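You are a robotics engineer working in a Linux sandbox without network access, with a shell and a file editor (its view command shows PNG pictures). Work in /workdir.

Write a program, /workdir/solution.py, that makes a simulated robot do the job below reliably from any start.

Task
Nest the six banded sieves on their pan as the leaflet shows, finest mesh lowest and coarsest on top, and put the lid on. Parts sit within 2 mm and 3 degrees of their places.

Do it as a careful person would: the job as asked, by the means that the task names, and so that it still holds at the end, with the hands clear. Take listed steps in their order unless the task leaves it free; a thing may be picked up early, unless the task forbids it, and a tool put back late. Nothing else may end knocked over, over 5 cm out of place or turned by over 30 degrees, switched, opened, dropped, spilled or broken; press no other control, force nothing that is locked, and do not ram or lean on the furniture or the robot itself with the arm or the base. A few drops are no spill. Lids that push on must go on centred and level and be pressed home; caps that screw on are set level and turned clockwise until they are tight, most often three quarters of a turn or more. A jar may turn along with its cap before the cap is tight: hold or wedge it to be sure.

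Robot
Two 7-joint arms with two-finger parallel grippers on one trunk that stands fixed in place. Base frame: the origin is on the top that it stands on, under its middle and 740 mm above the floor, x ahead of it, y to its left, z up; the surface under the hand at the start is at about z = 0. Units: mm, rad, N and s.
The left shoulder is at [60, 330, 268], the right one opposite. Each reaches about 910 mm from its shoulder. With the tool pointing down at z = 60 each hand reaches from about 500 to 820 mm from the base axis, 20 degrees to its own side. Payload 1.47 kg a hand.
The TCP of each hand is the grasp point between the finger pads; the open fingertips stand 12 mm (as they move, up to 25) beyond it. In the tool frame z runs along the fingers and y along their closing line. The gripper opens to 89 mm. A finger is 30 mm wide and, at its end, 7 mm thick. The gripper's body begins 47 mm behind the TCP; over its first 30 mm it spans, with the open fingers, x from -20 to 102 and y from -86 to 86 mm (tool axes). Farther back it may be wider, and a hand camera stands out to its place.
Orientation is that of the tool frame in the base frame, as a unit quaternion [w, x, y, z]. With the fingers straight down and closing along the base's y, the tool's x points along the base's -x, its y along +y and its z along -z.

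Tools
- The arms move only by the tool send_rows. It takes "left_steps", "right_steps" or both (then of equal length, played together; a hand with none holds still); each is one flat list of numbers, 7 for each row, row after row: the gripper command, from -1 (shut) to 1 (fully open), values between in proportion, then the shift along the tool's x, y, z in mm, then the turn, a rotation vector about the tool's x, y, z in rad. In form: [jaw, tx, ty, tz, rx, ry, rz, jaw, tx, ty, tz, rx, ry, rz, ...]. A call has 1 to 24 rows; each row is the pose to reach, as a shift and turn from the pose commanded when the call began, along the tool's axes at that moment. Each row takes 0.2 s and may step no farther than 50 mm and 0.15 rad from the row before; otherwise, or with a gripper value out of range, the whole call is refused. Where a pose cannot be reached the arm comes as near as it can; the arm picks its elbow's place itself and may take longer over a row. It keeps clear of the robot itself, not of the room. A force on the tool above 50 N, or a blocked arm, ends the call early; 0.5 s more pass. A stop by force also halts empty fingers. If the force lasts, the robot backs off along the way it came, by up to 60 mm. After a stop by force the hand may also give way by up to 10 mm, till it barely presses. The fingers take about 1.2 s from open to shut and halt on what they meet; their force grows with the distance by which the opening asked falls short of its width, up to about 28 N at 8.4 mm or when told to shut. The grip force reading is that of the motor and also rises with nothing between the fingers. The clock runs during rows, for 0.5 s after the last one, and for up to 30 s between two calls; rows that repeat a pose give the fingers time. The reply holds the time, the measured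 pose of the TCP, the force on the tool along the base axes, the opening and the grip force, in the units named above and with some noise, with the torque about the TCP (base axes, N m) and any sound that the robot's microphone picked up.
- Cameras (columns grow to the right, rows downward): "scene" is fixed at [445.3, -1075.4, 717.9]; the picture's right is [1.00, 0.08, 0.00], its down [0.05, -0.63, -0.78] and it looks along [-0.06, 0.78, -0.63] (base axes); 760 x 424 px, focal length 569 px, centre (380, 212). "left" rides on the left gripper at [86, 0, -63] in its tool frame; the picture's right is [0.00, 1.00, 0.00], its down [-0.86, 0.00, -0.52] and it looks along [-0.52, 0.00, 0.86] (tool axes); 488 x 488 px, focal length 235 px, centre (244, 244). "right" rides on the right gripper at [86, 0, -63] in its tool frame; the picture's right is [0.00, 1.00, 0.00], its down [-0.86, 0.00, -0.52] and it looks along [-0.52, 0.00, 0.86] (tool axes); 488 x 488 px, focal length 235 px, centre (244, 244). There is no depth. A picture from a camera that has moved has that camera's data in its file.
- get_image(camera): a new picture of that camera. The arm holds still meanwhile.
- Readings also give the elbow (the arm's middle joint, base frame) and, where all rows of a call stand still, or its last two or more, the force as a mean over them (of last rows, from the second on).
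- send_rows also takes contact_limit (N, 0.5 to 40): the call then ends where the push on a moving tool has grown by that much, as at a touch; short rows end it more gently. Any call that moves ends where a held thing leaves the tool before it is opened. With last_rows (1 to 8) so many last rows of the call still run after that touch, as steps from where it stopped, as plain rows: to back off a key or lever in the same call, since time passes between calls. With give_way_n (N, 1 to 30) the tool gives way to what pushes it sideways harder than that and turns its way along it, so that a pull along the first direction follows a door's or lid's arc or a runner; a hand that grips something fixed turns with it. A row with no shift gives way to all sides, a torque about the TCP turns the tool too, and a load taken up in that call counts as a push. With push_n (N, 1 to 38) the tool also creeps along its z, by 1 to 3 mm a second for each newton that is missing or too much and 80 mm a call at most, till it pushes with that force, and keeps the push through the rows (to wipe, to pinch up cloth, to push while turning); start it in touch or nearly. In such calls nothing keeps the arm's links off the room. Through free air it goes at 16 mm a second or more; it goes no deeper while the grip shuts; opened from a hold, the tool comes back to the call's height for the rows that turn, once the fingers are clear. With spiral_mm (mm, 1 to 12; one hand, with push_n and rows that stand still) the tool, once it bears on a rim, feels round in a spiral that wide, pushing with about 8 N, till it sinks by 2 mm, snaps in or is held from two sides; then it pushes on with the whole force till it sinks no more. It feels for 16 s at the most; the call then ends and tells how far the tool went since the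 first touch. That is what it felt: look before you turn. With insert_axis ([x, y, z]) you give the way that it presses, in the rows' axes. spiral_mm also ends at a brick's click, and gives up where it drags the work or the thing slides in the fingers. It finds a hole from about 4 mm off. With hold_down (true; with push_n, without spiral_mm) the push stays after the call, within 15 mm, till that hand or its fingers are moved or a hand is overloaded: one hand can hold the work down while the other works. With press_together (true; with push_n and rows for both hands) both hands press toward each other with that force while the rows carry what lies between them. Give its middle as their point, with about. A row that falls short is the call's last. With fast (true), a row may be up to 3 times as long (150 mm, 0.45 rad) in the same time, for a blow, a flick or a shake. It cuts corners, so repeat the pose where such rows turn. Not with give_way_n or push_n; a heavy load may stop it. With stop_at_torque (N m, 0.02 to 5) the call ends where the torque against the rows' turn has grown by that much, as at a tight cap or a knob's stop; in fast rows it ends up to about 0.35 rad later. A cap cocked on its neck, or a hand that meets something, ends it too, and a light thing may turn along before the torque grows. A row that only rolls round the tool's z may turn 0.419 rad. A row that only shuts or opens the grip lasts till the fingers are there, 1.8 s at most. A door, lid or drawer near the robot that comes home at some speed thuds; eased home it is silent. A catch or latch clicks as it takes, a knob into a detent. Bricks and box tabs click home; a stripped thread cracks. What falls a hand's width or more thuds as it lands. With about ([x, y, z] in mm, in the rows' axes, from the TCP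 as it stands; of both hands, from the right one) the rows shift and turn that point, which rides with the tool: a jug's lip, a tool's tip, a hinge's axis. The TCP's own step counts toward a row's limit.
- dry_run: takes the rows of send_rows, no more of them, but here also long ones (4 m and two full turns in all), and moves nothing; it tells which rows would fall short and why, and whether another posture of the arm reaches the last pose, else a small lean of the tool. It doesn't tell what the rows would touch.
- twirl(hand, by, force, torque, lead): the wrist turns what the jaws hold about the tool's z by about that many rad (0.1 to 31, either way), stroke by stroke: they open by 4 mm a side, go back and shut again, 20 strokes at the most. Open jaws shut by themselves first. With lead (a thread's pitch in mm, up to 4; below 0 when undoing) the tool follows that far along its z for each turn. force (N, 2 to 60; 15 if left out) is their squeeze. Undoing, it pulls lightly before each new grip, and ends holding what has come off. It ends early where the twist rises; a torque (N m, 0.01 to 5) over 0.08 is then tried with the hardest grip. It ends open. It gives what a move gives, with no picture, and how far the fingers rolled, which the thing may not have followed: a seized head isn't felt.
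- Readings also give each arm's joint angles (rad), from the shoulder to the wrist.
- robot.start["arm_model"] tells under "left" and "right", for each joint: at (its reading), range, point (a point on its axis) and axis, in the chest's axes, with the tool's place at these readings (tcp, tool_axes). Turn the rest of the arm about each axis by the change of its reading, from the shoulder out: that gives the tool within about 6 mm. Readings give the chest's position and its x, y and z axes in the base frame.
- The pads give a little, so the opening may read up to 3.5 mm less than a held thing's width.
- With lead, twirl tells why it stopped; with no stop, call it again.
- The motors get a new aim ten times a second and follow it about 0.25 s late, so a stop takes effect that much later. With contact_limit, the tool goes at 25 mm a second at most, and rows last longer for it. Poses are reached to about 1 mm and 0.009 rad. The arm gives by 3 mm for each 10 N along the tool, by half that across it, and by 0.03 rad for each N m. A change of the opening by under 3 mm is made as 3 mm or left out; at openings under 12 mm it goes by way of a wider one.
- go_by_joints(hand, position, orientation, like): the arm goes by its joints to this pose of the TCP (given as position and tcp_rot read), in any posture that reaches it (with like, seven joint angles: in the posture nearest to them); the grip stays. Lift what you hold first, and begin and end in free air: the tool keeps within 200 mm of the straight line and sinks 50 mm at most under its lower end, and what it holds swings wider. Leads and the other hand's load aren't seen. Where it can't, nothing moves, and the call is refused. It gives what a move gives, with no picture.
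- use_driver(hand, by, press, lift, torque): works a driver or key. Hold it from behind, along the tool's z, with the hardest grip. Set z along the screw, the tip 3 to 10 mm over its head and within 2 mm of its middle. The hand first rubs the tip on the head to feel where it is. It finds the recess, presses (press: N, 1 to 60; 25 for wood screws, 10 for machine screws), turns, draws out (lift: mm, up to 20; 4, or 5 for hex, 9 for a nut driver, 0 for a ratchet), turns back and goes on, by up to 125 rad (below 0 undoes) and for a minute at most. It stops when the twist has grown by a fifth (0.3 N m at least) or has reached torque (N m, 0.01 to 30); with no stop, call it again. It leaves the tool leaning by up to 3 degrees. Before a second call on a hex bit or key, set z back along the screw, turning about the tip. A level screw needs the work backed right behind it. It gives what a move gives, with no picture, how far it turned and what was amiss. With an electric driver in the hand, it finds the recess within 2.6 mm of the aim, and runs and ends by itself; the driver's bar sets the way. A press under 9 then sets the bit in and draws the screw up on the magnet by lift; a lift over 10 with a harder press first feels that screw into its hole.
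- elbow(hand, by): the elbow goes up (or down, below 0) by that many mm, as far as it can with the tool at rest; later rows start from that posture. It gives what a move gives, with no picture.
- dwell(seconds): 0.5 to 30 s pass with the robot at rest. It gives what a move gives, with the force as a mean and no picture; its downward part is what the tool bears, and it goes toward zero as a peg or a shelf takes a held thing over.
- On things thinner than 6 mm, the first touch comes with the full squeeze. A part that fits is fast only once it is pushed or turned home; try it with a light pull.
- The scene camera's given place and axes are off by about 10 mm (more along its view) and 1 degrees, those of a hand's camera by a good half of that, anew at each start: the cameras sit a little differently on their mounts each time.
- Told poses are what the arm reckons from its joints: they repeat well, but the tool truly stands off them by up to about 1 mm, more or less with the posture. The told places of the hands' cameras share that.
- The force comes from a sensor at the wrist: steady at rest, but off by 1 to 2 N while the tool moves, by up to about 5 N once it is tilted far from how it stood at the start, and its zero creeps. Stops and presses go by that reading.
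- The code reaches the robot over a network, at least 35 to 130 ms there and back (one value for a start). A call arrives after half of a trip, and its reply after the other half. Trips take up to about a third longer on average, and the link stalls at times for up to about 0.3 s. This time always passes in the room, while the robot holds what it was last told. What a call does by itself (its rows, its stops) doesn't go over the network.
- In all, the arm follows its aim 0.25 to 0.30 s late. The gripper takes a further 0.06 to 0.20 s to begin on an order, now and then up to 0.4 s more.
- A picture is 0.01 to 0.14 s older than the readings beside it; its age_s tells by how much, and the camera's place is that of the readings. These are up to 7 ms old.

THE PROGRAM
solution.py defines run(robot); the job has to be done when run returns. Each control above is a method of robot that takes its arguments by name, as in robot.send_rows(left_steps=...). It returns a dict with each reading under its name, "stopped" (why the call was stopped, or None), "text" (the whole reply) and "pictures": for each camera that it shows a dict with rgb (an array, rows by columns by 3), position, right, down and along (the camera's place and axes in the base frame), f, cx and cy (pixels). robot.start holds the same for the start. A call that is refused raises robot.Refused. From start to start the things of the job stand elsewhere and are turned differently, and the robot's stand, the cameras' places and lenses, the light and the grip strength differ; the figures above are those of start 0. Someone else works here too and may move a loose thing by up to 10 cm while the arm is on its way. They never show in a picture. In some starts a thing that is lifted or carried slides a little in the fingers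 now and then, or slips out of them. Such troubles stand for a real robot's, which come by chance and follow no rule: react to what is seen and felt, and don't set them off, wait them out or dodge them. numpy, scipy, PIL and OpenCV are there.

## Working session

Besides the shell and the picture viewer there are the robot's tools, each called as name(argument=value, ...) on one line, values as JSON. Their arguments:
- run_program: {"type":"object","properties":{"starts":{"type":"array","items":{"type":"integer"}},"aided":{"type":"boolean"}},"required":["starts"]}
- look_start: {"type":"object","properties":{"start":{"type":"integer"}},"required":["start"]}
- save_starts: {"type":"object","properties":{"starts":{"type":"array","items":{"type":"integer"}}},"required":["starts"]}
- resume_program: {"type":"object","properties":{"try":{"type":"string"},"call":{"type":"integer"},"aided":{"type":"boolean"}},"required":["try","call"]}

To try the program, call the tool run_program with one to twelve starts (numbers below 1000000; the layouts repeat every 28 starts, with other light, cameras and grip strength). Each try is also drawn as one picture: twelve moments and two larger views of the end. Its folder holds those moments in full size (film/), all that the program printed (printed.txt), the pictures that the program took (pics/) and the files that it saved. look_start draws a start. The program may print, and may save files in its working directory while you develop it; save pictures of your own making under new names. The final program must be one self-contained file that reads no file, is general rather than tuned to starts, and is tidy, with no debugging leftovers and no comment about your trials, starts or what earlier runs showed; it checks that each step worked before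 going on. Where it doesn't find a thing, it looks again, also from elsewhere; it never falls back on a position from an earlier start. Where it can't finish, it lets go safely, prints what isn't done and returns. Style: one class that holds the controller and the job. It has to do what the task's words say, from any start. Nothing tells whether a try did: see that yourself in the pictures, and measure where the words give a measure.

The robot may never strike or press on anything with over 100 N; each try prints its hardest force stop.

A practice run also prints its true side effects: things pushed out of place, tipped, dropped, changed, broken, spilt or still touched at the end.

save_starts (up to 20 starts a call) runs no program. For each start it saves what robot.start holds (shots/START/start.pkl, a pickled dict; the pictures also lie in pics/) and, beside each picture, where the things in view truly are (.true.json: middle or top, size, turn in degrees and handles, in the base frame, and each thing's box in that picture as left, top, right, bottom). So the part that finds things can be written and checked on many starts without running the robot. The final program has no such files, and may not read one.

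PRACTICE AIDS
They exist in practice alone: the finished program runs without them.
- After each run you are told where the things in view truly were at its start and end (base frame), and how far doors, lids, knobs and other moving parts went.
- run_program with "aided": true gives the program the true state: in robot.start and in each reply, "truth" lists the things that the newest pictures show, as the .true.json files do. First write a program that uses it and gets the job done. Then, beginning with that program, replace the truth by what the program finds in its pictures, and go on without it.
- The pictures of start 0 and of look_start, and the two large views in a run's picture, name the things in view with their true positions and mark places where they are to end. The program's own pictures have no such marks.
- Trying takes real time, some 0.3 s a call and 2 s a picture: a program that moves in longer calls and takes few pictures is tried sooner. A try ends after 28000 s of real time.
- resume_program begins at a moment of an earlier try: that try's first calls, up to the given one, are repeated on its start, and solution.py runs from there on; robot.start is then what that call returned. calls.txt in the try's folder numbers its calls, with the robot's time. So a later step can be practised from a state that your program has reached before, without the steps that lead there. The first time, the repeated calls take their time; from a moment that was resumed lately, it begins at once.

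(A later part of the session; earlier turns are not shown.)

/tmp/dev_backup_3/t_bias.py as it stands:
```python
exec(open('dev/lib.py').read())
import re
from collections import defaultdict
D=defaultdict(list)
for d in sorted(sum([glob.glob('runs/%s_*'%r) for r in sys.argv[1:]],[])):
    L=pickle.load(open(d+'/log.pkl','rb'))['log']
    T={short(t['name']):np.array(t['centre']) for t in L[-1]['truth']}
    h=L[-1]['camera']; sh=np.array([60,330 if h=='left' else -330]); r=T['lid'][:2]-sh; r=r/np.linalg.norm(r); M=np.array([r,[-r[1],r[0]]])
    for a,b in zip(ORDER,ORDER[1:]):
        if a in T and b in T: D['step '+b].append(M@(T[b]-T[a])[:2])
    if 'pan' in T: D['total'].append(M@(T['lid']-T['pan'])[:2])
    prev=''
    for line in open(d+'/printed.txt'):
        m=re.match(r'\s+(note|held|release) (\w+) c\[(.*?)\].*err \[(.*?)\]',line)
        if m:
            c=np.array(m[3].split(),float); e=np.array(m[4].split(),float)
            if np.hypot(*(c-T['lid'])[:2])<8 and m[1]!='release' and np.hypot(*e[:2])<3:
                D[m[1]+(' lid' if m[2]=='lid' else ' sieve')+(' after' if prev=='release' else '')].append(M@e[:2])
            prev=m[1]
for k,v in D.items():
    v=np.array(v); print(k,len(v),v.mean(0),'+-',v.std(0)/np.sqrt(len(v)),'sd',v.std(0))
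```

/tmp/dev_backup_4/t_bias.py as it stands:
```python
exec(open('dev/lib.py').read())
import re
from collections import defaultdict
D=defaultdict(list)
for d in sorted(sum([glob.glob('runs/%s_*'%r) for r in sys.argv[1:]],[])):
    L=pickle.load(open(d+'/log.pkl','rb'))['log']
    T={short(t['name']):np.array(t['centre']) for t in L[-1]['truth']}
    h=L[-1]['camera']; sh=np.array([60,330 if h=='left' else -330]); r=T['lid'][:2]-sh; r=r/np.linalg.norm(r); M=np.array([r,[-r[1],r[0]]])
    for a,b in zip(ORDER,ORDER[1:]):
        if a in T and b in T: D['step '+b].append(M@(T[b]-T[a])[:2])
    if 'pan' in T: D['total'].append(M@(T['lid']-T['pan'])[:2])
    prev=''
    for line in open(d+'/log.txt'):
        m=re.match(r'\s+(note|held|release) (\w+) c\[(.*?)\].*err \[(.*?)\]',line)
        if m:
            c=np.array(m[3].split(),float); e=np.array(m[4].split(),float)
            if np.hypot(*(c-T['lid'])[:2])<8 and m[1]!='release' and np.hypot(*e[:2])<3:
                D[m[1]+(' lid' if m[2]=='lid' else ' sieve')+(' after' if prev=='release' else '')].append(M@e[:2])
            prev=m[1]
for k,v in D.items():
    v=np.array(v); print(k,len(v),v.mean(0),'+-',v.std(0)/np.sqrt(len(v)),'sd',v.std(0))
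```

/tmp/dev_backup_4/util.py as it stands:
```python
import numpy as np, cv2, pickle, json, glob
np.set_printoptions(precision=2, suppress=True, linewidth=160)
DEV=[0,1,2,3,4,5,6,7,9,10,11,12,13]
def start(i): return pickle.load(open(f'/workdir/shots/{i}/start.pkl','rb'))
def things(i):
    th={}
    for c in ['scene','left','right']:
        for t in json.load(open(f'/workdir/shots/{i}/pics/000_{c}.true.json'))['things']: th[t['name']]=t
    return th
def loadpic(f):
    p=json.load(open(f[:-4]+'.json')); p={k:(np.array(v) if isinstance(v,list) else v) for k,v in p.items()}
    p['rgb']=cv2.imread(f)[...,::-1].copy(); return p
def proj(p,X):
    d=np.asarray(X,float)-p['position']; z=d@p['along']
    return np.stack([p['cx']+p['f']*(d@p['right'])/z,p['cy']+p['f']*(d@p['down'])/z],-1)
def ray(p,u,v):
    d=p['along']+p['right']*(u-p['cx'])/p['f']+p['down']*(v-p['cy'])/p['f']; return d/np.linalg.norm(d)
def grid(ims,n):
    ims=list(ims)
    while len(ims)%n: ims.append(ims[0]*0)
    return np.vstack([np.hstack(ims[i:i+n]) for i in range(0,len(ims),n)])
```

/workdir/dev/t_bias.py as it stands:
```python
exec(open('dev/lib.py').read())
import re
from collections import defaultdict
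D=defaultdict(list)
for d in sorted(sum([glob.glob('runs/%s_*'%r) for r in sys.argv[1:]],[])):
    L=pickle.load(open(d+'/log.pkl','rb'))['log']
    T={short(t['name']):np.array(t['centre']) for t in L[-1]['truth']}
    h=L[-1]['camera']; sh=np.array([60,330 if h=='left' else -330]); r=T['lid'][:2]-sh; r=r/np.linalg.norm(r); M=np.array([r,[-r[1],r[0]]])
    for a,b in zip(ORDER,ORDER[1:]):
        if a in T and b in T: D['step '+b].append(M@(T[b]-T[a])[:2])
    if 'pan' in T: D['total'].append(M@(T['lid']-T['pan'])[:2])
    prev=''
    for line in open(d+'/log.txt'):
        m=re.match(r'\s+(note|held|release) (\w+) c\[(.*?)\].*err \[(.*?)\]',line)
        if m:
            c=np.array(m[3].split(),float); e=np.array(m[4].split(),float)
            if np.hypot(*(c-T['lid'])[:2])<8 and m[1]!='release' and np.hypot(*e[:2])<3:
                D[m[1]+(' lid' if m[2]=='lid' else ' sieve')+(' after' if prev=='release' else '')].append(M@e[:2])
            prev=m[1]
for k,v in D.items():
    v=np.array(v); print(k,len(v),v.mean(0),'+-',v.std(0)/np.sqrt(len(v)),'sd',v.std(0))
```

run_program(starts=[67,84,85,86,87,88,89,90,93,94,96,97], aided=true)

```text
start 67: the program ran to its end; ended at 427 s after 270 calls; force stops 0; side effects: none; picture: runs/014_start67/film.png
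truly, at the start (base frame, mm): red-banded sieve middle [374.0, -126.0, 19.0], turned -169.0 degrees; blue-banded sieve middle [-31.0, -183.0, 19.0], turned 45.0 degrees; yellow-banded sieve middle [485.0, -354.0, 19.0], turned 43.0 degrees; green-banded sieve middle [142.0, 58.0, 19.0], turned 51.0 degrees; white-banded sieve middle [297.0, -535.0, 19.0], turned 11.0 degrees; black-banded sieve middle [143.0, -198.0, 19.0], turned 52.0 degrees; small sieve lid middle [639.0, -422.0, 17.0], turned 17.0 degrees; sieve stack leaflet middle [548.0, -3.0, 133.0], turned -44.0 degrees; small sieve pan middle [301.0, -265.0, 15.0], turned -45.0 degrees
truly, at the end (base frame, mm): red-banded sieve middle [301.0, -263.0, 41.0], turned -155.0 degrees; blue-banded sieve middle [301.0, -263.0, 71.0], turned -132.0 degrees; yellow-banded sieve middle [301.0, -262.0, 101.0], turned 70.0 degrees; green-banded sieve middle [301.0, -262.0, 131.0], turned -20.0 degrees; white-banded sieve middle [302.0, -262.0, 161.0], turned 71.0 degrees; black-banded sieve middle [302.0, -262.0, 191.0], turned -64.0 degrees; small sieve lid middle [302.0, -262.0, 219.0], turned 46.0 degrees; sealed sample jar middle [311.0, 339.0, 57.0], turned -25.0 degrees; small sieve pan middle [301.0, -263.0, 15.0], turned -44.0 degrees; sealed sample jar middle [219.0, 403.0, 57.0], turned -45.0 degrees
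 Done: the six sieves are nested on their pan, with the lid o

start 84: the program ran to its end; ended at 369 s after 239 calls; force stops 0; side effects: none; picture: runs/014_start84/film.png
truly, at the start (base frame, mm): red-banded sieve middle [496.0, -139.0, 19.0], turned -85.0 degrees; blue-banded sieve middle [112.0, 80.0, 19.0], turned 132.0 degrees; yellow-banded sieve middle [270.0, -344.0, 19.0], turned 49.0 degrees; green-banded sieve middle [392.0, -9.0, 19.0], turned 32.0 degrees; white-banded sieve middle [392.0, -559.0, 19.0], turned 40.0 degrees; black-banded sieve middle [166.0, -76.0, 19.0], turned -73.0 degrees; small sieve lid middle [678.0, -406.0, 17.0], turned 113.0 degrees; sieve stack leaflet middle [581.0, 65.0, 133.0], turned -43.0 degrees; small sieve pan middle [301.0, -194.0, 15.0], turned -45.0 degrees
truly, at the end (base frame, mm): red-banded sieve middle [301.0, -196.0, 41.0], turned -68.0 degrees; blue-banded sieve middle [301.0, -196.0, 71.0], turned 67.0 degrees; yellow-banded sieve middle [301.0, -196.0, 101.0], turned 65.0 degrees; green-banded sieve middle [301.0, -197.0, 131.0], turned 20.0 degrees; white-banded sieve middle [301.0, -197.0, 161.0], turned 111.0 degrees; black-banded sieve middle [301.0, -197.0, 191.0], turned -115.0 degrees; small sieve lid middle [302.0, -197.0, 219.0], turned 153.0 degrees; sealed sample jar middle [311.0, 410.0, 57.0], turned -25.0 degrees; small sieve pan middle [301.0, -196.0, 15.0], turned -46.0 degrees
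the white part isn't where it was expec / the lid part isn't where it was expecte Done: the six sieves are nested on their pan, with the lid o

start 85: the program ran to its end; ended at 380 s after 247 calls; force stops 0; side effects: none; picture: runs/014_start85/film.png
truly, at the start (base frame, mm): red-banded sieve middle [344.0, -417.0, 19.0], turned 69.0 degrees; blue-banded sieve middle [116.0, 133.0, 19.0], turned -174.0 degrees; yellow-banded sieve middle [375.0, -243.0, 19.0], turned 129.0 degrees; green-banded sieve middle [326.0, -37.0, 19.0], turned 96.0 degrees; white-banded sieve middle [172.0, -535.0, 19.0], turned -142.0 degrees; black-banded sieve middle [74.0, -175.0, 19.0], turned -168.0 degrees; small sieve lid middle [358.0, -666.0, 17.0], turned 141.0 degrees; sieve stack leaflet middle [589.0, -161.0, 133.0], turned -96.0 degrees; small sieve pan middle [225.0, -200.0, 15.0], turned -90.0 degrees
truly, at the end (base frame, mm): red-banded sieve middle [225.0, -199.0, 41.0], turned 115.0 degrees; blue-banded sieve middle [225.0, -199.0, 71.0], turned 161.0 degrees; yellow-banded sieve middle [225.0, -199.0, 101.0], turned 140.0 degrees; green-banded sieve middle [225.0, -199.0, 131.0], turned 72.0 degrees; white-banded sieve middle [225.0, -200.0, 161.0], turned -63.0 degrees; black-banded sieve middle [225.0, -200.0, 191.0], turned 70.0 degrees; small sieve lid middle [226.0, -199.0, 219.0], turned -138.0 degrees; small sieve pan middle [225.0, -199.0, 15.0], turned -89.0 degrees
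 Done: the six sieves are nested on their pan, with the lid o

start 86: the program ran to its end; ended at 373 s after 239 calls; force stops 0; side effects: none; picture: runs/014_start86/film.png
truly, at the start (base frame, mm): red-banded sieve middle [496.0, -224.0, 19.0], turned 81.0 degrees; blue-banded sieve middle [116.0, -106.0, 19.0], turned -70.0 degrees; yellow-banded sieve middle [323.0, -375.0, 19.0], turned -142.0 degrees; green-banded sieve middle [327.0, -49.0, 19.0], turned -136.0 degrees; white-banded sieve middle [514.0, -523.0, 19.0], turned -121.0 degrees; black-banded sieve middle [207.0, 32.0, 19.0], turned 27.0 degrees; small sieve lid middle [731.0, -296.0, 17.0], turned 68.0 degrees; sieve stack leaflet middle [565.0, 50.0, 133.0], turned -49.0 degrees; small sieve pan middle [301.0, -194.0, 15.0], turned -45.0 degrees
truly, at the end (base frame, mm): red-banded sieve middle [302.0, -195.0, 41.0], turned 92.0 degrees; blue-banded sieve middle [302.0, -195.0, 71.0], turned -112.0 degrees; yellow-banded sieve middle [302.0, -195.0, 101.0], turned -112.0 degrees; green-banded sieve middle [302.0, -195.0, 131.0], turned -157.0 degrees; white-banded sieve middle [302.0, -196.0, 161.0], turned -66.0 degrees; black-banded sieve middle [302.0, -196.0, 191.0], turned -21.0 degrees; small sieve lid middle [303.0, -195.0, 219.0], turned 107.0 degrees; sealed sample jar middle [311.0, 410.0, 57.0], turned -25.0 degrees; small sieve pan middle [302.0, -195.0, 15.0], turned -44.0 degrees
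 Done: the six sieves are nested on their pan, with the lid o

start 87: the program ran to its end; ended at 421 s after 265 calls; force stops 0; side effects: none; picture: runs/014_start87/film.png
truly, at the start (base frame, mm): red-banded sieve middle [402.0, -50.0, 19.0], turned -28.0 degrees; blue-banded sieve middle [-140.0, 190.0, 19.0], turned -132.0 degrees; yellow-banded sieve middle [280.0, -204.0, 19.0], turned 86.0 degrees; green-banded sieve middle [148.0, 214.0, 19.0], turned 62.0 degrees; white-banded sieve middle [334.0, -384.0, 19.0], turned -89.0 degrees; black-banded sieve middle [277.0, 60.0, 19.0], turned 7.0 degrees; small sieve lid middle [560.0, -131.0, 17.0], turned -151.0 degrees; sieve stack leaflet middle [418.0, 204.0, 133.0], turned -44.0 degrees; small sieve pan middle [159.0, -53.0, 15.0], turned -45.0 degrees; moisture tin middle [792.0, -99.0, 19.0], turned -45.0 degrees
truly, at the end (base frame, mm): red-banded sieve middle [159.0, -53.0, 41.0], turned -1.0 degrees; blue-banded sieve middle [160.0, -54.0, 71.0], turned -136.0 degrees; yellow-banded sieve middle [160.0, -54.0, 101.0], turned 111.0 degrees; green-banded sieve middle [160.0, -54.0, 131.0], turned 67.0 degrees; white-banded sieve middle [160.0, -54.0, 161.0], turned -2.0 degrees; black-banded sieve middle [160.0, -54.0, 191.0], turned 21.0 degrees; small sieve lid middle [159.0, -54.0, 219.0], turned -89.0 degrees; sieve stack leaflet middle [418.0, 204.0, 133.0], turned -44.0 degrees; small sieve pan middle [159.0, -53.0, 15.0], turned -46.0 degrees
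 Done: the six sieves are nested on their pan, with the lid o

start 88: the program ran to its end; ended at 428 s after 262 calls; force stops 0; side effects: none; picture: runs/014_start88/film.png
truly, at the start (base frame, mm): red-banded sieve middle [378.0, -380.0, 19.0], turned 45.0 degrees; blue-banded sieve middle [154.0, 114.0, 19.0], turned -59.0 degrees; yellow-banded sieve middle [211.0, -352.0, 19.0], turned 84.0 degrees; green-banded sieve middle [333.0, 162.0, 19.0], turned -99.0 degrees; white-banded sieve middle [194.0, -524.0, 19.0], turned 32.0 degrees; black-banded sieve middle [349.0, -29.0, 19.0], turned -53.0 degrees; small sieve lid middle [388.0, -666.0, 17.0], turned 87.0 degrees; sieve stack leaflet middle [576.0, -281.0, 133.0], turned -92.0 degrees; small sieve pan middle [225.0, -200.0, 15.0], turned -90.0 degrees; sealed sample jar middle [660.0, 220.0, 57.0], turned -70.0 degrees
truly, at the end (base frame, mm): red-banded sieve middle [225.0, -200.0, 41.0], turned 23.0 degrees; blue-banded sieve middle [225.0, -200.0, 71.0], turned -65.0 degrees; yellow-banded sieve middle [225.0, -200.0, 101.0], turned 92.0 degrees; green-banded sieve middle [225.0, -200.0, 131.0], turned -131.0 degrees; white-banded sieve middle [225.0, -200.0, 161.0], turned 139.0 degrees; black-banded sieve middle [225.0, -200.0, 191.0], turned -64.0 degrees; small sieve lid middle [225.0, -200.0, 219.0], turned 178.0 degrees; small sieve pan middle [226.0, -200.0, 15.0], turned -90.0 degrees
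the red part isn't where it was expecte / the black part isn't where it was expec Done: the six sieves are nested on their pan, with the lid o

start 89: the program ran to its end; ended at 409 s after 271 calls; force stops 0; side effects: none; picture: runs/014_start89/film.png
truly, at the start (base frame, mm): red-banded sieve middle [428.0, -296.0, 19.0], turned 101.0 degrees; blue-banded sieve middle [405.0, -28.0, 19.0], turned -173.0 degrees; yellow-banded sieve middle [290.0, -180.0, 19.0], turned -91.0 degrees; green-banded sieve middle [370.0, 163.0, 19.0], turned -148.0 degrees; white-banded sieve middle [235.0, -361.0, 19.0], turned -91.0 degrees; black-banded sieve middle [214.0, 116.0, 19.0], turned -113.0 degrees; small sieve lid middle [376.0, -449.0, 17.0], turned -118.0 degrees; sieve stack leaflet middle [614.0, 12.0, 133.0], turned -92.0 degrees; small sieve pan middle [275.0, -50.0, 15.0], turned -90.0 degrees; moisture tin middle [690.0, -530.0, 19.0], turned -90.0 degrees
truly, at the end (base frame, mm): red-banded sieve middle [274.0, -50.0, 41.0], turned 157.0 degrees; blue-banded sieve middle [274.0, -50.0, 71.0], turned -157.0 degrees; yellow-banded sieve middle [274.0, -50.0, 101.0], turned -67.0 degrees; green-banded sieve middle [274.0, -50.0, 131.0], turned -156.0 degrees; white-banded sieve middle [273.0, -50.0, 161.0], turned 2.0 degrees; black-banded sieve middle [273.0, -51.0, 191.0], turned -133.0 degrees; small sieve lid middle [274.0, -50.0, 219.0], turned -44.0 degrees; small sieve pan middle [274.0, -51.0, 15.0], turned -91.0 degrees
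the red part slipped out of the fingers / the pan part isn't where it was expecte / the blue part isn't where it was expect / the green part isn't where it was expec / the black part isn't where it was expec Done: the six sieves are nested on their pan, with the lid o

start 90: the program ran to its end; ended at 402 s after 254 calls; force stops 0; side effects: none; picture: runs/014_start90/film.png
truly, at the start (base frame, mm): red-banded sieve middle [419.0, -244.0, 19.0], turned -27.0 degrees; blue-banded sieve middle [383.0, 172.0, 19.0], turned -178.0 degrees; yellow-banded sieve middle [117.0, -161.0, 19.0], turned -168.0 degrees; green-banded sieve middle [161.0, 49.0, 19.0], turned 142.0 degrees; white-banded sieve middle [192.0, -447.0, 19.0], turned -41.0 degrees; black-banded sieve middle [404.0, 34.0, 19.0], turned 99.0 degrees; small sieve lid middle [415.0, -505.0, 17.0], turned 123.0 degrees; small sieve pan middle [275.0, -150.0, 15.0], turned -90.0 degrees; sieve stack leaflet middle [634.0, -119.0, 133.0], turned -83.0 degrees; moisture tin middle [690.0, -630.0, 19.0], turned -90.0 degrees
truly, at the end (base frame, mm): red-banded sieve middle [274.0, -151.0, 41.0], turned 0.0 degrees; blue-banded sieve middle [274.0, -151.0, 71.0], turned 179.0 degrees; yellow-banded sieve middle [274.0, -151.0, 102.0], turned 72.0 degrees; green-banded sieve middle [274.0, -151.0, 132.0], turned 94.0 degrees; white-banded sieve middle [274.0, -152.0, 162.0], turned 4.0 degrees; black-banded sieve middle [274.0, -152.0, 192.0], turned 95.0 degrees; small sieve lid middle [273.0, -151.0, 219.0], turned -165.0 degrees; small sieve pan middle [274.0, -151.0, 15.0], turned -90.0 degrees
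the red part isn't where it was expecte / the white part isn't where it was expec / the lid part slipped out of the fingers Done: the six sieves are nested on their pan, with the lid o

start 93: the program ran to its end; ended at 391 s after 248 calls; force stops 0; side effects: none; picture: runs/014_start93/film.png
truly, at the start (base frame, mm): red-banded sieve middle [340.0, -35.0, 19.0], turned 52.0 degrees; blue-banded sieve middle [32.0, 168.0, 19.0], turned -36.0 degrees; yellow-banded sieve middle [312.0, -223.0, 19.0], turned -45.0 degrees; green-banded sieve middle [170.0, 42.0, 19.0], turned 165.0 degrees; white-banded sieve middle [286.0, -402.0, 19.0], turned -141.0 degrees; black-banded sieve middle [53.0, -133.0, 19.0], turned -47.0 degrees; small sieve lid middle [463.0, -116.0, 17.0], turned -37.0 degrees; sieve stack leaflet middle [541.0, 111.0, 133.0], turned -44.0 degrees; small sieve pan middle [230.0, -124.0, 15.0], turned -45.0 degrees
truly, at the end (base frame, mm): red-banded sieve middle [230.0, -124.0, 41.0], turned 66.0 degrees; blue-banded sieve middle [230.0, -124.0, 71.0], turned -22.0 degrees; yellow-banded sieve middle [230.0, -124.0, 101.0], turned -23.0 degrees; green-banded sieve middle [230.0, -124.0, 131.0], turned 135.0 degrees; white-banded sieve middle [230.0, -124.0, 161.0], turned -47.0 degrees; black-banded sieve middle [230.0, -125.0, 192.0], turned 136.0 degrees; small sieve lid middle [231.0, -125.0, 219.0], turned -21.0 degrees; sieve stack leaflet middle [541.0, 111.0, 133.0], turned -44.0 degrees; small sieve pan middle [230.0, -124.0, 15.0], turned -45.0 degrees
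the white part isn't where it was expec Done: the six sieves are nested on their pan, with the lid o

start 94: the program ran to its end; ended at 387 s after 260 calls; force stops 0; side effects: none; picture: runs/014_start94/film.png
truly, at the start (base frame, mm): red-banded sieve middle [436.0, -354.0, 19.0], turned 176.0 degrees; blue-banded sieve middle [290.0, 83.0, 19.0], turned 171.0 degrees; yellow-banded sieve middle [291.0, -409.0, 19.0], turned -83.0 degrees; green-banded sieve middle [434.0, -123.0, 19.0], turned -93.0 degrees; white-banded sieve middle [145.0, -574.0, 19.0], turned -179.0 degrees; black-banded sieve middle [275.0, -105.0, 19.0], turned -100.0 degrees; small sieve lid middle [552.0, -563.0, 17.0], turned 54.0 degrees; sieve stack leaflet middle [620.0, -250.0, 133.0], turned -89.0 degrees; small sieve pan middle [275.0, -250.0, 15.0], turned -90.0 degrees; sealed sample jar middle [710.0, 170.0, 57.0], turned -70.0 degrees
truly, at the end (base frame, mm): red-banded sieve middle [275.0, -250.0, 41.0], turned -90.0 degrees; blue-banded sieve middle [275.0, -250.0, 71.0], turned 135.0 degrees; yellow-banded sieve middle [274.0, -250.0, 101.0], turned -45.0 degrees; green-banded sieve middle [274.0, -250.0, 131.0], turned -90.0 degrees; white-banded sieve middle [274.0, -250.0, 161.0], turned -90.0 degrees; black-banded sieve middle [274.0, -250.0, 191.0], turned -111.0 degrees; small sieve lid middle [275.0, -250.0, 219.0], turned 113.0 degrees; small sieve pan middle [274.0, -250.0, 15.0], turned -90.0 degrees
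the red part isn't where it was expecte / the red part didn't find its seat. / the white part isn't where it was expec Done: the six sieves are nested on their pan, with the lid o

start 96: the program ran to its end; ended at 442 s after 282 calls; force stops 0; side effects: none; picture: runs/014_start96/film.png
truly, at the start (base frame, mm): red-banded sieve middle [434.0, -156.0, 19.0], turned -84.0 degrees; blue-banded sieve middle [337.0, 376.0, 19.0], turned 14.0 degrees; yellow-banded sieve middle [234.0, -95.0, 19.0], turned 84.0 degrees; green-banded sieve middle [439.0, 205.0, 19.0], turned -126.0 degrees; white-banded sieve middle [191.0, -237.0, 19.0], turned 104.0 degrees; black-banded sieve middle [423.0, 8.0, 19.0], turned 29.0 degrees; small sieve lid middle [397.0, -347.0, 17.0], turned -136.0 degrees; small sieve pan middle [275.0, 50.0, 15.0], turned -90.0 degrees; sieve stack leaflet middle [633.0, 97.0, 133.0], turned -90.0 degrees
truly, at the end (base frame, mm): red-banded sieve middle [275.0, 49.0, 41.0], turned -46.0 degrees; blue-banded sieve middle [275.0, 49.0, 71.0], turned 43.0 degrees; yellow-banded sieve middle [275.0, 49.0, 101.0], turned 88.0 degrees; green-banded sieve middle [275.0, 49.0, 131.0], turned -115.0 degrees; white-banded sieve middle [275.0, 48.0, 161.0], turned 89.0 degrees; black-banded sieve middle [275.0, 48.0, 192.0], turned 63.0 degrees; small sieve lid middle [275.0, 49.0, 219.0], turned -79.0 degrees; small sieve pan middle [275.0, 49.0, 15.0], turned -90.0 degrees
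not found: blue. / the white part isn't where it was expec / the lid part slipped out of the fingers Done: the six sieves are nested on their pan, with the lid o

start 97: the program ran to its end; ended at 390 s after 247 calls; force stops 0; side effects: none; picture: runs/014_start97/film.png
truly, at the start (base frame, mm): red-banded sieve middle [421.0, -382.0, 19.0], turned -25.0 degrees; blue-banded sieve middle [127.0, 3.0, 19.0], turned 170.0 degrees; yellow-banded sieve middle [256.0, -404.0, 19.0], turned -76.0 degrees; green-banded sieve middle [338.0, -4.0, 19.0], turned -165.0 degrees; white-banded sieve middle [209.0, -552.0, 19.0], turned -108.0 degrees; black-banded sieve middle [409.0, -155.0, 19.0], turned 101.0 degrees; small sieve lid middle [534.0, -557.0, 17.0], turned -50.0 degrees; sieve stack leaflet middle [634.0, -150.0, 133.0], turned -95.0 degrees; small sieve pan middle [275.0, -250.0, 15.0], turned -90.0 degrees; sealed sample jar middle [710.0, 170.0, 57.0], turned -70.0 degrees
truly, at the end (base frame, mm): red-banded sieve middle [275.0, -250.0, 41.0], turned 22.0 degrees; blue-banded sieve middle [275.0, -249.0, 71.0], turned 113.0 degrees; yellow-banded sieve middle [275.0, -249.0, 101.0], turned -44.0 degrees; green-banded sieve middle [274.0, -249.0, 131.0], turned -179.0 degrees; white-banded sieve middle [274.0, -249.0, 161.0], turned -21.0 degrees; black-banded sieve middle [274.0, -249.0, 191.0], turned 92.0 degrees; small sieve lid middle [274.0, -248.0, 219.0], turned -1.0 degrees; small sieve pan middle [275.0, -250.0, 15.0], turned -90.0 degrees
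the green part isn't where it was expec / the green part isn't where it was expec / the lid part isn't where it was expecte Done: the six sieves are nested on their pan, with the lid o
```

```bash
cd /workdir; python3 dev/t_bias.py 013 014;  grep -h RESULT runs/014_*/log.txt | awk '{print $2,$3,$4}' | sort | uniq -c; grep "RESULT" runs/014_start97/log.txt; echo; grep -B22 -A22 "didn't find its seat" runs/014_start94/log.txt | cut -c1-200
```

```text
step red 24 [0.08 0.05] +- [0.07 0.04] sd [0.35 0.2 ]
step blue 24 [ 0.02 -0.05] +- [0.04 0.07] sd [0.19 0.36]
step yellow 24 [-0.03  0.05] +- [0.04 0.04] sd [0.2 0.2]
step green 24 [-0.06 -0.01] +- [0.07 0.05] sd [0.32 0.24]
step white 24 [-0.13 -0.09] +- [0.08 0.07] sd [0.38 0.35]
step black 24 [-0.06 -0.04] +- [0.08 0.07] sd [0.4  0.35]
step lid 24 [0.53 0.03] +- [0.11 0.12] sd [0.52 0.57]
total 24 [ 0.35 -0.05] +- [0.13 0.16] sd [0.62 0.78]
held sieve 289 [-0.12 -0.05] +- [0.03 0.03] sd [0.54 0.5 ]
note sieve 347 [-0.04 -0.1 ] +- [0.03 0.03] sd [0.61 0.5 ]
note sieve after 147 [-0.09 -0.04] +- [0.05 0.04] sd [0.55 0.45]
held lid 48 [-0.13  0.04] +- [0.07 0.06] sd [0.49 0.43]
note lid after 24 [-0.16 -0.1 ] +- [0.08 0.09] sd [0.4  0.46]
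      2 black 11.0 False
     10 black 11.0 True
      2 black 5 True
      1 blue 11.0 False
     11 blue 11.0 True
      1 blue 5 True
     12 green 11.0 True
      2 lid 11.0 False
     10 lid 11.0 True
     12 red 11.0 True
     12 white 11.0 True
     12 yellow 11.0 True
RESULT red 11.0 True miss [ 0.18  0.41 -0.02] abs -0.00 tilt [0.05 0.05] (41.0, -0.5)
RESULT blue 11.0 True miss [-0.2  -0.12  0.03] abs 0.01 tilt [-0.07  0.07] (71.0, 0.0)
RESULT yellow 11.0 True miss [ 0.07  0.22 -0.08] abs -0.04 tilt [0.23 0.03] (101.0, -0.5)
RESULT green 11.0 True miss [-0.08  0.03 -0.14] abs -0.18 tilt [ 0.01 -0.04] (131.0, 0.0)
RESULT white 11.0 True miss [-0.24 -0.42  0.43] abs 0.32 tilt [-0.08 -0.13] (161.0, 0.5)
RESULT black 11.0 True miss [-0.43  0.2  -0.33] abs -0.01 tilt [-0.05  0.01] (191.0, 0.5)
RESULT lid 11.0 True miss [-0.18  0.44  0.04] abs -0.04 tilt [ 0.22 -0.01] (219.0, -3.0)

 #35 t54.5 send r p[406.7, -333.8, 73.4] q[-0.004, 0.985, -0.172, 0.001] F[-0.4, 0.0, 0.2] o24.2 J[-0.01 -0.12 -0.01  2.68  0.01  0.57  0.33]  
 #36 look right
    note red c[ 424.06 -286.66   37.79] tilt[ 0.   -0.06] seen 0.82 found 1.00 TRUE [424.0, -286.0, 19.0] tilt 0 err [ 0.06 -0.64 -0.21]
 #37 t57.3 send r p[407.0, -333.3, 39.5] q[0.001, 0.985, -0.172, 0.001] F[-0.2, 0.0, -0.3] o24.2 J[-0.   -0.   -0.01  2.69 -0.01  0.45  0.34]  
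 #38 t58.9 send r p[406.9, -333.2, 39.6] q[0.001, 0.985, -0.172, 0.001] F[-0.8, 0.2, 0.6] o4.7 J[-0.   -0.   -0.01  2.69 -0.    0.45  0.34]  
 #39 t60.6 send r p[407.4, -333.7, 110.0] q[0.002, 0.985, -0.173, 0.0] F[-0.4, 0.4, -1.4] o4.7 J[-0.01 -0.21 -0.    2.64 -0.01  0.71  0.34]  
 #40 t62.8 go_b r p[318.5, -276.0, 112.0] q[-0.001, 0.867, 0.499, 0.001] F[0.1, -0.1, -1.1] o4.7 J[ 0.22 -0.56 -0.01  2.91 -0.01  0.79 -0.84] JERR 0.01  
 #41 t63.8 dwel r p[318.6, -276.1, 111.7] q[0.0, 0.867, 0.499, 0.001] F[-0.3, 0.1, -1.3] o4.7 J[ 0.22 -0.56 -0.01  2.91 -0.01  0.79 -0.83]  
 #42 look right
    held red c[ 274.7  -252.12  109.6 ] tilt[0.05 0.14] seen 0.00 found 0.00 TRUE [275.0, -252.0, 91.0] tilt 0 err [-0.32 -0.16 -0.4 ]
      in tool [ -1.32 -50.01   2.05] [0.24 0.03]
    note pan c[ 274.87 -249.95   30.02] tilt[0.   0.02] seen 0.42 found 0.76 TRUE [275.0, -250.0, 15.0] tilt 0 err [-0.13  0.04  0.02]
 #43 t65.4 send r p[318.7, -273.8, 94.4] q[0.0, 0.866, 0.499, 0.001] F[-0.3, -0.2, -1.5] o4.7 J[ 0.22 -0.5  -0.01  2.93 -0.01  0.71 -0.83]  
 #44 look right
    held red c[ 274.97 -250.07   92.58] tilt[-0.    0.13] seen 0.00 found 0.00 TRUE [275.0, -250.0, 74.0] tilt 0 err [-0.03 -0.11 -0.42]
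      in tool [ -1.4  -49.74   1.77] [ 0.21 -0.01]
    note pan c[ 275.01 -250.32   30.03] tilt[0.   0.03] seen 0.36 found 1.00 TRUE [275.0, -250.0, 15.0] tilt 0 err [ 0.01 -0.33  0.03]
 #45 t66.8 send r p[318.4, -273.8, 80.6] q[0.0, 0.867, 0.498, 0.001] F[-0.4, -0.1, -1.4] o4.7 J[ 0.22 -0.45 -0.01  2.94 -0.01  0.64 -0.83]  
 #46 t68.0 send r p[318.8, -273.9, 73.0] q[0.0, 0.867, 0.498, 0.001] F[-0.3, -0.2, -1.3] o4.7 J[ 0.22 -0.41 -0.01  2.95 -0.01  0.6  -0.83]  
 #47 t69.6 send r p[318.9, -274.5, 67.9] q[0.0, 0.867, 0.498, 0.0] F[-0.5, 0.4, -0.1] o4.7 J[ 0.22 -0.39 -0.01  2.96 -0.01  0.58 -0.83] stopped in row 5 (right hand): the force on the tool changed 
 #48 t71.5 send r p[319.1, -274.6, 68.0] q[-0.002, 0.867, 0.498, 0.002] F[-0.9, -0.4, 2.7] o4.7 J[ 0.22 -0.39 -0.02  2.96 -0.    0.58 -0.83]  
    PRESSED red None 6.27 [ 0.42 -0.42]
Trouble: the red part didn't find its seat.
 #49 t74.2 send r p[318.6, -275.0, 111.3] q[-0.004, 0.867, 0.498, 0.002] F[-0.2, 0.1, -1.2] o4.7 J[ 0.22 -0.55 -0.02  2.91 -0.    0.79 -0.84]  
 #50 t75.4 go_b r p[324.1, -257.7, 112.2] q[0.001, 0.766, 0.643, -0.002] F[0.0, -0.1, -1.4] o4.7 J[ 0.27 -0.51 -0.01  2.87 -0.01  0.78 -1.12] JERR 0.01  
 #51 t76.5 dwel r p[324.2, -257.7, 111.8] q[0.0, 0.767, 0.642, -0.001] F[-0.1, 0.0, -1.4] o4.7 J[ 0.27 -0.51 -0.01  2.87 -0.01  0.78 -1.12]  
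 #52 look right
    held red c[ 275.47 -250.34  105.02] tilt[0.09 0.35] seen 0.00 found 0.00 TRUE [275.0, -250.0, 86.0] tilt 0 err [ 0.44 -0.46  0.02]
      in tool [ -1.32 -49.26   6.85] [ 0.27 -0.05]
    note pan c[ 274.98 -250.74   30.05] tilt[-0.    0.04] seen 0.38 found 0.86 TRUE [275.0, -250.0, 15.0] tilt 0 err [-0.02 -0.75  0.05]
 #53 t77.8 send r p[323.4, -258.5, 98.3] q[-0.002, 0.767, 0.642, 0.003] F[-0.2, -0.5, -1.5] o4.7 J[ 0.27 -0.47 -0.01  2.9  -0.    0.71 -1.13]  
 #54 look right
    held red c[ 273.97 -251.06   90.7 ] tilt[-0.07  0.05] seen 0.00 found 0.00 TRUE [274.0, -251.0, 72.0] tilt 0 err [-0.01 -0.08 -0.3 ]
      in tool [ -1.43 -49.97   7.55] [ 0.45 -0.04]
    note pan c[ 274.95 -250.65   30.06] tilt[-0.    0.05] seen 0.36 found 0.95 TRUE [275.0, -250.0, 15.0] tilt 0 err [-0.05 -0.66  0.06]
 #55 t79.2 send r p[324.6, -257.4, 87.1] q[-0.002, 0.767, 0.642, 0.003] F[0.1, -0.2, -1.3] o4.7 J[ 0.28 -0.43 -0.01  2.91  0.    0.66 -1.13]  
 #56 t80.6 send r p[324.4, -258.5, 78.4] q[-0.004, 0.767, 0.642, 0.002] F[-0.1, 0.2, -1.4] o4.7 J[ 0.28 -0.39 -0.02  2.92  0.    0.62 -1.14]  
 #57 t82.6 send r p[325.0, -258.2, 68.1] q[-0.004, 0.767, 0.642, 0.001] F[-0.4, 0.1, 0.0] o4.7 J[ 0.28 -0.35 -0.02  2.92  0.    0.57 -1.14] stopped in row 7 (right hand): the force on the tool changed
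 #58 t84.6 send r p[325.0, -258.2, 68.1] q[-0.004, 0.767, 0.642, 0.001] F[-1.5, -0.1, 2.8] o4.7 J[ 0.28 -0.35 -0.02  2.92  0.    0.57 -1.14]  
    PRESSED red None 0.73 [ 0.58 -0.11]
 #59 t86.4 send r p[322.7, -265.3, 72.6] q[-0.002, 0.81, 0.586, 0.005] F[0.0, 0.1, -1.1] o4.7 J[ 0.24 -0.39 -0.    2.94  0.01  0.59 -1.02]  
 #60 t88.4 send r p[323.2, -265.0, 67.0] q[-0.002, 0.81, 0.586, 0.004] F[0.6, -0.8, 2.6] o4.7 J[ 0.24 -0.37 -0.    2.94  0.01  0.56 -1.02]  
    PRESSED red -8.4 -0.69 [ 0.37 -0.02]
 #61 t90.2 send r p[323.8, -260.3, 71.8] q[-0.001, 0.783, 0.622, 0.004] F[-0.3, 0.1, -1.0] o4.7 J[ 0.27 -0.38 -0.01  2.93  0.    0.58 -1.09]  
 #62 t92.2 send r p[324.1, -260.1, 66.8] q[-0.002, 0.783, 0.622, 0.003] F[0.5, -1.8, 2.7] o4.7 J[ 0.27 -0.36 -0.01  2.93  0.    0.56 -1.09]  
```

```bash
cd /workdir; grep -n "note\|Trouble\|look\|mount\|ROOM" runs/014_start96/log.txt | head -60 | cut -c1-170; echo; grep -B3 "Trouble" runs/014_start{84,88,89,90,93,97}/log.txt | grep -v "#" | cut -c1-190
```

```text
1:    note lid c[ 392.4  -342.13   11.  ] tilt[0. 0.] seen 0.00 found 0.00 TRUE [397.0, -347.0, 17.0] tilt 0 err [-4.6   4.87 -0.5 ]
2:    note red c[ 432.47 -148.22   38.  ] tilt[0. 0.] seen 0.00 found 0.00 TRUE [434.0, -156.0, 19.0] tilt 0 err [-1.53  7.78  0.  ]
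3:    note green c[433.73 210.35  38.  ] tilt[0. 0.] seen 0.00 found 0.00 TRUE [439.0, 205.0, 19.0] tilt 0 err [-5.27  5.35  0.  ]
4:ROOM namespace(origin=array([527.01, 102.68,   0.  ]), back=array([ 1.  , -0.01,  0.  ]), across=array([-0.01, -1.  ,  0.  ]), score=np.float64(0.7229295005332231)) nam
7: #3 look left
8:    note pan c[270.51  57.8   30.  ] tilt[0. 0.] seen 0.00 found 0.00 TRUE [275.0, 50.0, 15.0] tilt 0 err [-4.49  7.8   0.  ]
9:    note black c[415.19  16.7   38.  ] tilt[0. 0.] seen 0.00 found 0.00 TRUE [423.0, 8.0, 19.0] tilt 0 err [-7.81  8.7   0.  ]
11: #5 look left
12:    note yellow c[246.85 -95.02  38.  ] tilt[0. 0.] seen 0.00 found 0.00 TRUE [234.0, -95.0, 19.0] tilt 0 err [12.85 -0.02  0.  ]
13:    note white c[ 205.44 -233.95   38.  ] tilt[0. 0.] seen 0.00 found 0.00 TRUE [191.0, -237.0, 19.0] tilt 0 err [14.44  3.05  0.  ]
15: #7 look left
17: #9 look left
19: #11 look left
25: #17 look right
27: #19 look right
30: #22 look right
33: #25 look right
35: #27 look right
39: #31 look right
43: #35 look right
45: #37 look right
48: #40 look right
49:Trouble: not found: blue.
51: #42 look right
52:    note blue c[340.87 369.34  38.  ] tilt[0. 0.] seen 0.00 found 0.00 TRUE [337.0, 376.0, 19.0] tilt 0 err [ 3.87 -6.66  0.  ]
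56: #45 look right
59: #48 look right
62: #51 look right
65: #54 look right
68: #57 look right
69:    mount right [-1.52  2.11  6.18] [-0.2  -0.39 -0.18]
73: #60 look right
74:    note red c[ 433.64 -156.37   38.01] tilt[-0.02  0.01] seen 0.85 found 1.00 TRUE [434.0, -156.0, 19.0] tilt 0 err [-0.36 -0.37  0.01]
76: #62 look right
77:    note red c[ 433.82 -156.63   38.04] tilt[0.1  0.02] seen 0.81 found 1.00 TRUE [434.0, -156.0, 19.0] tilt 0 err [-0.21 -0.63  0.04]
83: #68 look right
86:    note pan c[274.63  49.69  30.08] tilt[-0.01  0.02] seen 0.41 found 0.91 TRUE [275.0, 50.0, 15.0] tilt 0 err [-0.36 -0.31  0.08]
88: #70 look right
91:    note pan c[274.81  49.39  30.09] tilt[-0.01  0.02] seen 0.33 found 1.00 TRUE [275.0, 50.0, 15.0] tilt 0 err [-0.18 -0.61  0.09]
115: #87 look right
116:    note red c[274.71  49.29  60.55] tilt[ 0.02 -0.13] seen 0.88 found 0.94 TRUE [275.0, 49.0, 41.0] tilt 0 err [-0.29  0.33  0.55]
121: #90 look right
122:    note blue c[338.01 376.2   38.27] tilt[-0.11 -0.04] seen 0.88 found 1.00 TRUE [337.0, 376.0, 19.0] tilt 0 err [1.05 0.21 0.27]
124: #92 look right
125:    note blue c[337.88 376.    38.25] tilt[0.02 0.14] seen 0.81 found 1.00 TRUE [337.0, 376.0, 19.0] tilt 0 err [ 0.87 -0.05  0.25]
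132: #99 look right
135:    note red c[275.71  49.49  60.49] tilt[ 0.03 -0.12] seen 0.39 found 1.00 TRUE [275.0, 49.0, 41.0] tilt 0 err [0.69 0.53 0.49]
137: #101 look right
140:    note red c[275.64  49.77  60.43] tilt[ 0.06 -0.11] seen 0.34 found 0.97 TRUE [275.0, 49.0, 41.0] tilt 0 err [0.62 0.8  0.43]
164: #118 look right
165:    note blue c[275.34  49.16  90.45] tilt[-0.1   0.03] seen 0.88 found 0.99 TRUE [275.0, 49.0, 71.0] tilt 0 err [0.37 0.15 0.46]
169: #120 look right
170:    note yellow c[234.73 -94.55  38.28] tilt[0.07 0.05] seen 0.89 found 1.00 TRUE [234.0, -95.0, 19.0] tilt 0 err [0.71 0.43 0.28]
172: #122 look right
173:    note yellow c[234.41 -94.33  38.04] tilt[0.12 0.11] seen 0.81 found 1.00 TRUE [234.0, -95.0, 19.0] tilt 0 err [0.37 0.63 0.04]
180: #129 look right
183:    note blue c[275.16  49.37  90.38] tilt[-0.08  0.04] seen 0.39 found 1.00 TRUE [275.0, 49.0, 71.0] tilt 0 err [0.19 0.36 0.38]
185: #131 look right
188:    note blue c[275.13  49.54  90.35] tilt[-0.06  0.05] seen 0.33 found 1.00 TRUE [275.0, 49.0, 71.0] tilt 0 err [0.15 0.52 0.35]
212: #148 look right

runs/014_start84/log.txt-    note white c[ 391.35 -559.61   37.91] tilt[-0.1  -0.01] seen 0.93 found 0.99 TRUE [392.0, -559.0, 19.0] tilt 0 err [-0.62 -0.6  -0.09]
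runs/014_start84/log.txt:Trouble: the white part isn't where it was expected.
--
runs/014_start84/log.txt-    note lid c[ 677.81 -407.11   10.76] tilt[-0.06  0.06] seen 1.00 found 1.00 TRUE [678.0, -406.0, 17.0] tilt 0 err [-0.2  -1.1  -0.74]
runs/014_start84/log.txt:Trouble: the lid part isn't where it was expected.
--
runs/014_start88/log.txt-    note red c[ 386.29 -323.46   37.46] tilt[-0.15 -0.06] seen 1.00 found 0.97 TRUE [386.0, -323.0, 19.0] tilt 0 err [ 0.34 -0.44 -0.54]
runs/014_start88/log.txt:Trouble: the red part isn't where it was expected.
--
runs/014_start88/log.txt-    note black c[349.5  -29.05  38.23] tilt[-0.03  0.02] seen 0.88 found 1.00 TRUE [349.0, -29.0, 19.0] tilt 0 err [ 0.51 -0.05  0.23]
runs/014_start88/log.txt:Trouble: the black part isn't where it was expected.
--
runs/014_start89/log.txt:Trouble: the red part slipped out of the fingers.
--
runs/014_start89/log.txt-    held red c[276.44 -66.89 109.36] tilt[-0.17 -0.07] seen 0.00 found 0.00 TRUE [276.0, -67.0, 91.0] tilt 0 err [ 0.5   0.13 -0.64]
runs/014_start89/log.txt-      in tool [-1.35 50.09  2.64] [-0.12 -0.19]
runs/014_start89/log.txt-    note pan c[275.63 -50.45  30.16] tilt[0.01 0.01] seen 0.53 found 0.74 TRUE [275.0, -50.0, 15.0] tilt 0 err [ 0.63 -0.45  0.16]
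runs/014_start89/log.txt:Trouble: the pan part isn't where it was expected.
--
runs/014_start89/log.txt-    note blue c[405.53 -28.94  37.96] tilt[ 0.14 -0.02] seen 1.00 found 1.00 TRUE [405.0, -28.0, 19.0] tilt 0 err [ 0.48 -0.94 -0.04]
runs/014_start89/log.txt:Trouble: the blue part isn't where it was expected.
--
runs/014_start89/log.txt-    note green c[371.11 162.89  38.47] tilt[-0.08 -0.  ] seen 0.90 found 0.98 TRUE [370.0, 163.0, 19.0] tilt 0 err [ 1.13 -0.11  0.47]
runs/014_start89/log.txt:Trouble: the green part isn't where it was expected.
--
runs/014_start89/log.txt-    note black c[214.44 115.98  38.15] tilt[-0.06  0.1 ] seen 0.95 found 1.00 TRUE [214.0, 116.0, 19.0] tilt 0 err [ 0.46 -0.05  0.15]
runs/014_start89/log.txt:Trouble: the black part isn't where it was expected.
--
runs/014_start90/log.txt-    note red c[ 418.   -244.42   38.12] tilt[-0.08  0.07] seen 0.88 found 1.00 TRUE [419.0, -244.0, 19.0] tilt 0 err [-0.98 -0.44  0.12]
runs/014_start90/log.txt:Trouble: the red part isn't where it was expected.
--
runs/014_start90/log.txt-    note white c[ 191.88 -446.45   37.64] tilt[ 0.04 -0.07] seen 0.87 found 1.00 TRUE [192.0, -447.0, 19.0] tilt 0 err [-0.13  0.57 -0.36]
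runs/014_start90/log.txt:Trouble: the white part isn't where it was expected.
--
runs/014_start90/log.txt:Trouble: the lid part slipped out of the fingers.
--
runs/014_start93/log.txt-    note white c[ 241.64 -449.74   38.  ] tilt[0. 0.] seen 0.00 found 0.00 TRUE [235.0, -457.0, 19.0] tilt 0 err [6.64 7.26 0.  ]
runs/014_start93/log.txt:Trouble: the white part isn't where it was expected.
--
runs/014_start97/log.txt-    note green c[338.12  -4.18  38.12] tilt[-0.04 -0.07] seen 0.83 found 1.00 TRUE [338.0, -4.0, 19.0] tilt 0 err [ 0.14 -0.16  0.12]
runs/014_start97/log.txt:Trouble: the green part isn't where it was expected.
--
runs/014_start97/log.txt-    note green c[404.61 -34.94  38.  ] tilt[0. 0.] seen 0.00 found 0.00 TRUE [405.0, -35.0, 19.0] tilt 0 err [-0.39  0.06  0.  ]
runs/014_start97/log.txt:Trouble: the green part isn't where it was expected.
--
runs/014_start97/log.txt-    note lid c[ 534.16 -556.75   11.05] tilt[ 0.06 -0.01] seen 0.98 found 1.00 TRUE [534.0, -557.0, 17.0] tilt 0 err [ 0.16  0.25 -0.45]
runs/014_start97/log.txt:Trouble: the lid part isn't where it was expected.
```

```bash
cd /workdir; cat > dev/t_lid3.py <<'E'
exec(open('dev/lib.py').read())
import re
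np.set_printoptions(precision=2,suppress=True,linewidth=200)
A={'lid':[], 'sieve':[]}
for d in sorted(sum([glob.glob('runs/%s_*'%r) for r in sys.argv[1:]],[])):
    seq=[];h='r'
    for line in open(d+'/log.txt'):
        m=re.match(r' #\d+ t\S+ \w+ (\w) p\[(.*?)\]',line)
        if m: h=m[1]; pos=np.array(m[2].split(','),float)
        m=re.match(r'\s+PRESSED (\w+) (\S+) (\S+) \[(.*?)\]',line)
        if m:
            if m[2]=='None': seq=[]
            seq.append(np.array(m[4].split(),float))
        m=re.match(r'\s+note (\w+) c\[(.*?)\]',line)
        if m: c=np.array(m[2].split(),float)
        m=re.match(r'RESULT (\w+) (\S+) \w+ miss \[(.*?)\]',line)
        if m and len(seq)==6:
            r=c[:2]-[60,330 if h=='l' else -330]; r/=np.linalg.norm(r); M=np.array([r,[-r[1],r[0]]])
            A['lid' if m[1]=='lid' else 'sieve'].append([M@s for s in seq]+[M@np.array(m[3].split(),float)[:2]])
for k,v in A.items():
    v=np.array(v); print(k,len(v)); print(' mean radial',v[...,0].mean(0),'tang',v[...,1].mean(0)); print(' sd   radial',v[...,0].std(0),'tang',v[...,1].std(0))
    print(' corr last press/miss',[np.corrcoef(v[:,5,i],v[:,6,i])[0,1].round(2) for i in (0,1)])
print(np.array(A['lid'])[:,[5,6]].reshape(-1,4))
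E
python3 dev/t_lid3.py 013 014
```

```text
lid 24
 mean radial [0.45 0.35 0.12 0.16 0.13 0.11 0.17] tang [ 0.02  0.04 -0.02 -0.11 -0.02  0.03 -0.01]
 sd   radial [0.3  0.29 0.34 0.26 0.27 0.21 0.27] tang [0.19 0.29 0.31 0.31 0.25 0.26 0.46]
 corr last press/miss [np.float64(0.56), np.float64(0.32)]
sieve 147
 mean radial [ 0.38  0.24  0.16  0.09  0.05  0.02 -0.11] tang [-0.03 -0.02  0.   -0.    0.03 -0.01  0.02]
 sd   radial [0.3  0.28 0.29 0.26 0.28 0.27 0.41] tang [0.31 0.28 0.24 0.26 0.24 0.24 0.38]
 corr last press/miss [np.float64(0.41), np.float64(0.45)]
[[ 0.09  0.06  0.36  0.07]
 [-0.02 -0.14  0.24 -0.02]
 [ 0.39 -0.4   0.41 -0.63]
 [ 0.05 -0.11 -0.01 -0.88]
 [ 0.57  0.1   0.54 -0.35]
 [-0.    0.3   0.13  1.22]
 [ 0.07  0.11 -0.28 -0.54]
 [ 0.23  0.23 -0.28  0.14]
 [-0.29  0.2  -0.   -0.12]
 [ 0.25 -0.06  0.31 -0.04]
 [ 0.37 -0.3   0.22  0.47]
 [-0.13 -0.01  0.16 -0.34]
 [ 0.2  -0.37  0.41  0.1 ]
 [-0.11  0.03 -0.17 -0.4 ]
 [ 0.37  0.22  0.5   0.04]
 [ 0.03 -0.07  0.18 -0.11]
 [-0.05  0.48 -0.07  0.25]
 [ 0.02 -0.   -0.02  0.01]
 [-0.05  0.06 -0.18  0.35]
 [ 0.12 -0.18  0.73  0.77]
 [-0.2  -0.07  0.1  -0.53]
 [ 0.27 -0.03  0.22 -0.24]
 [ 0.45 -0.1   0.51  0.08]
 [ 0.08  0.83 -0.01  0.48]]
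```

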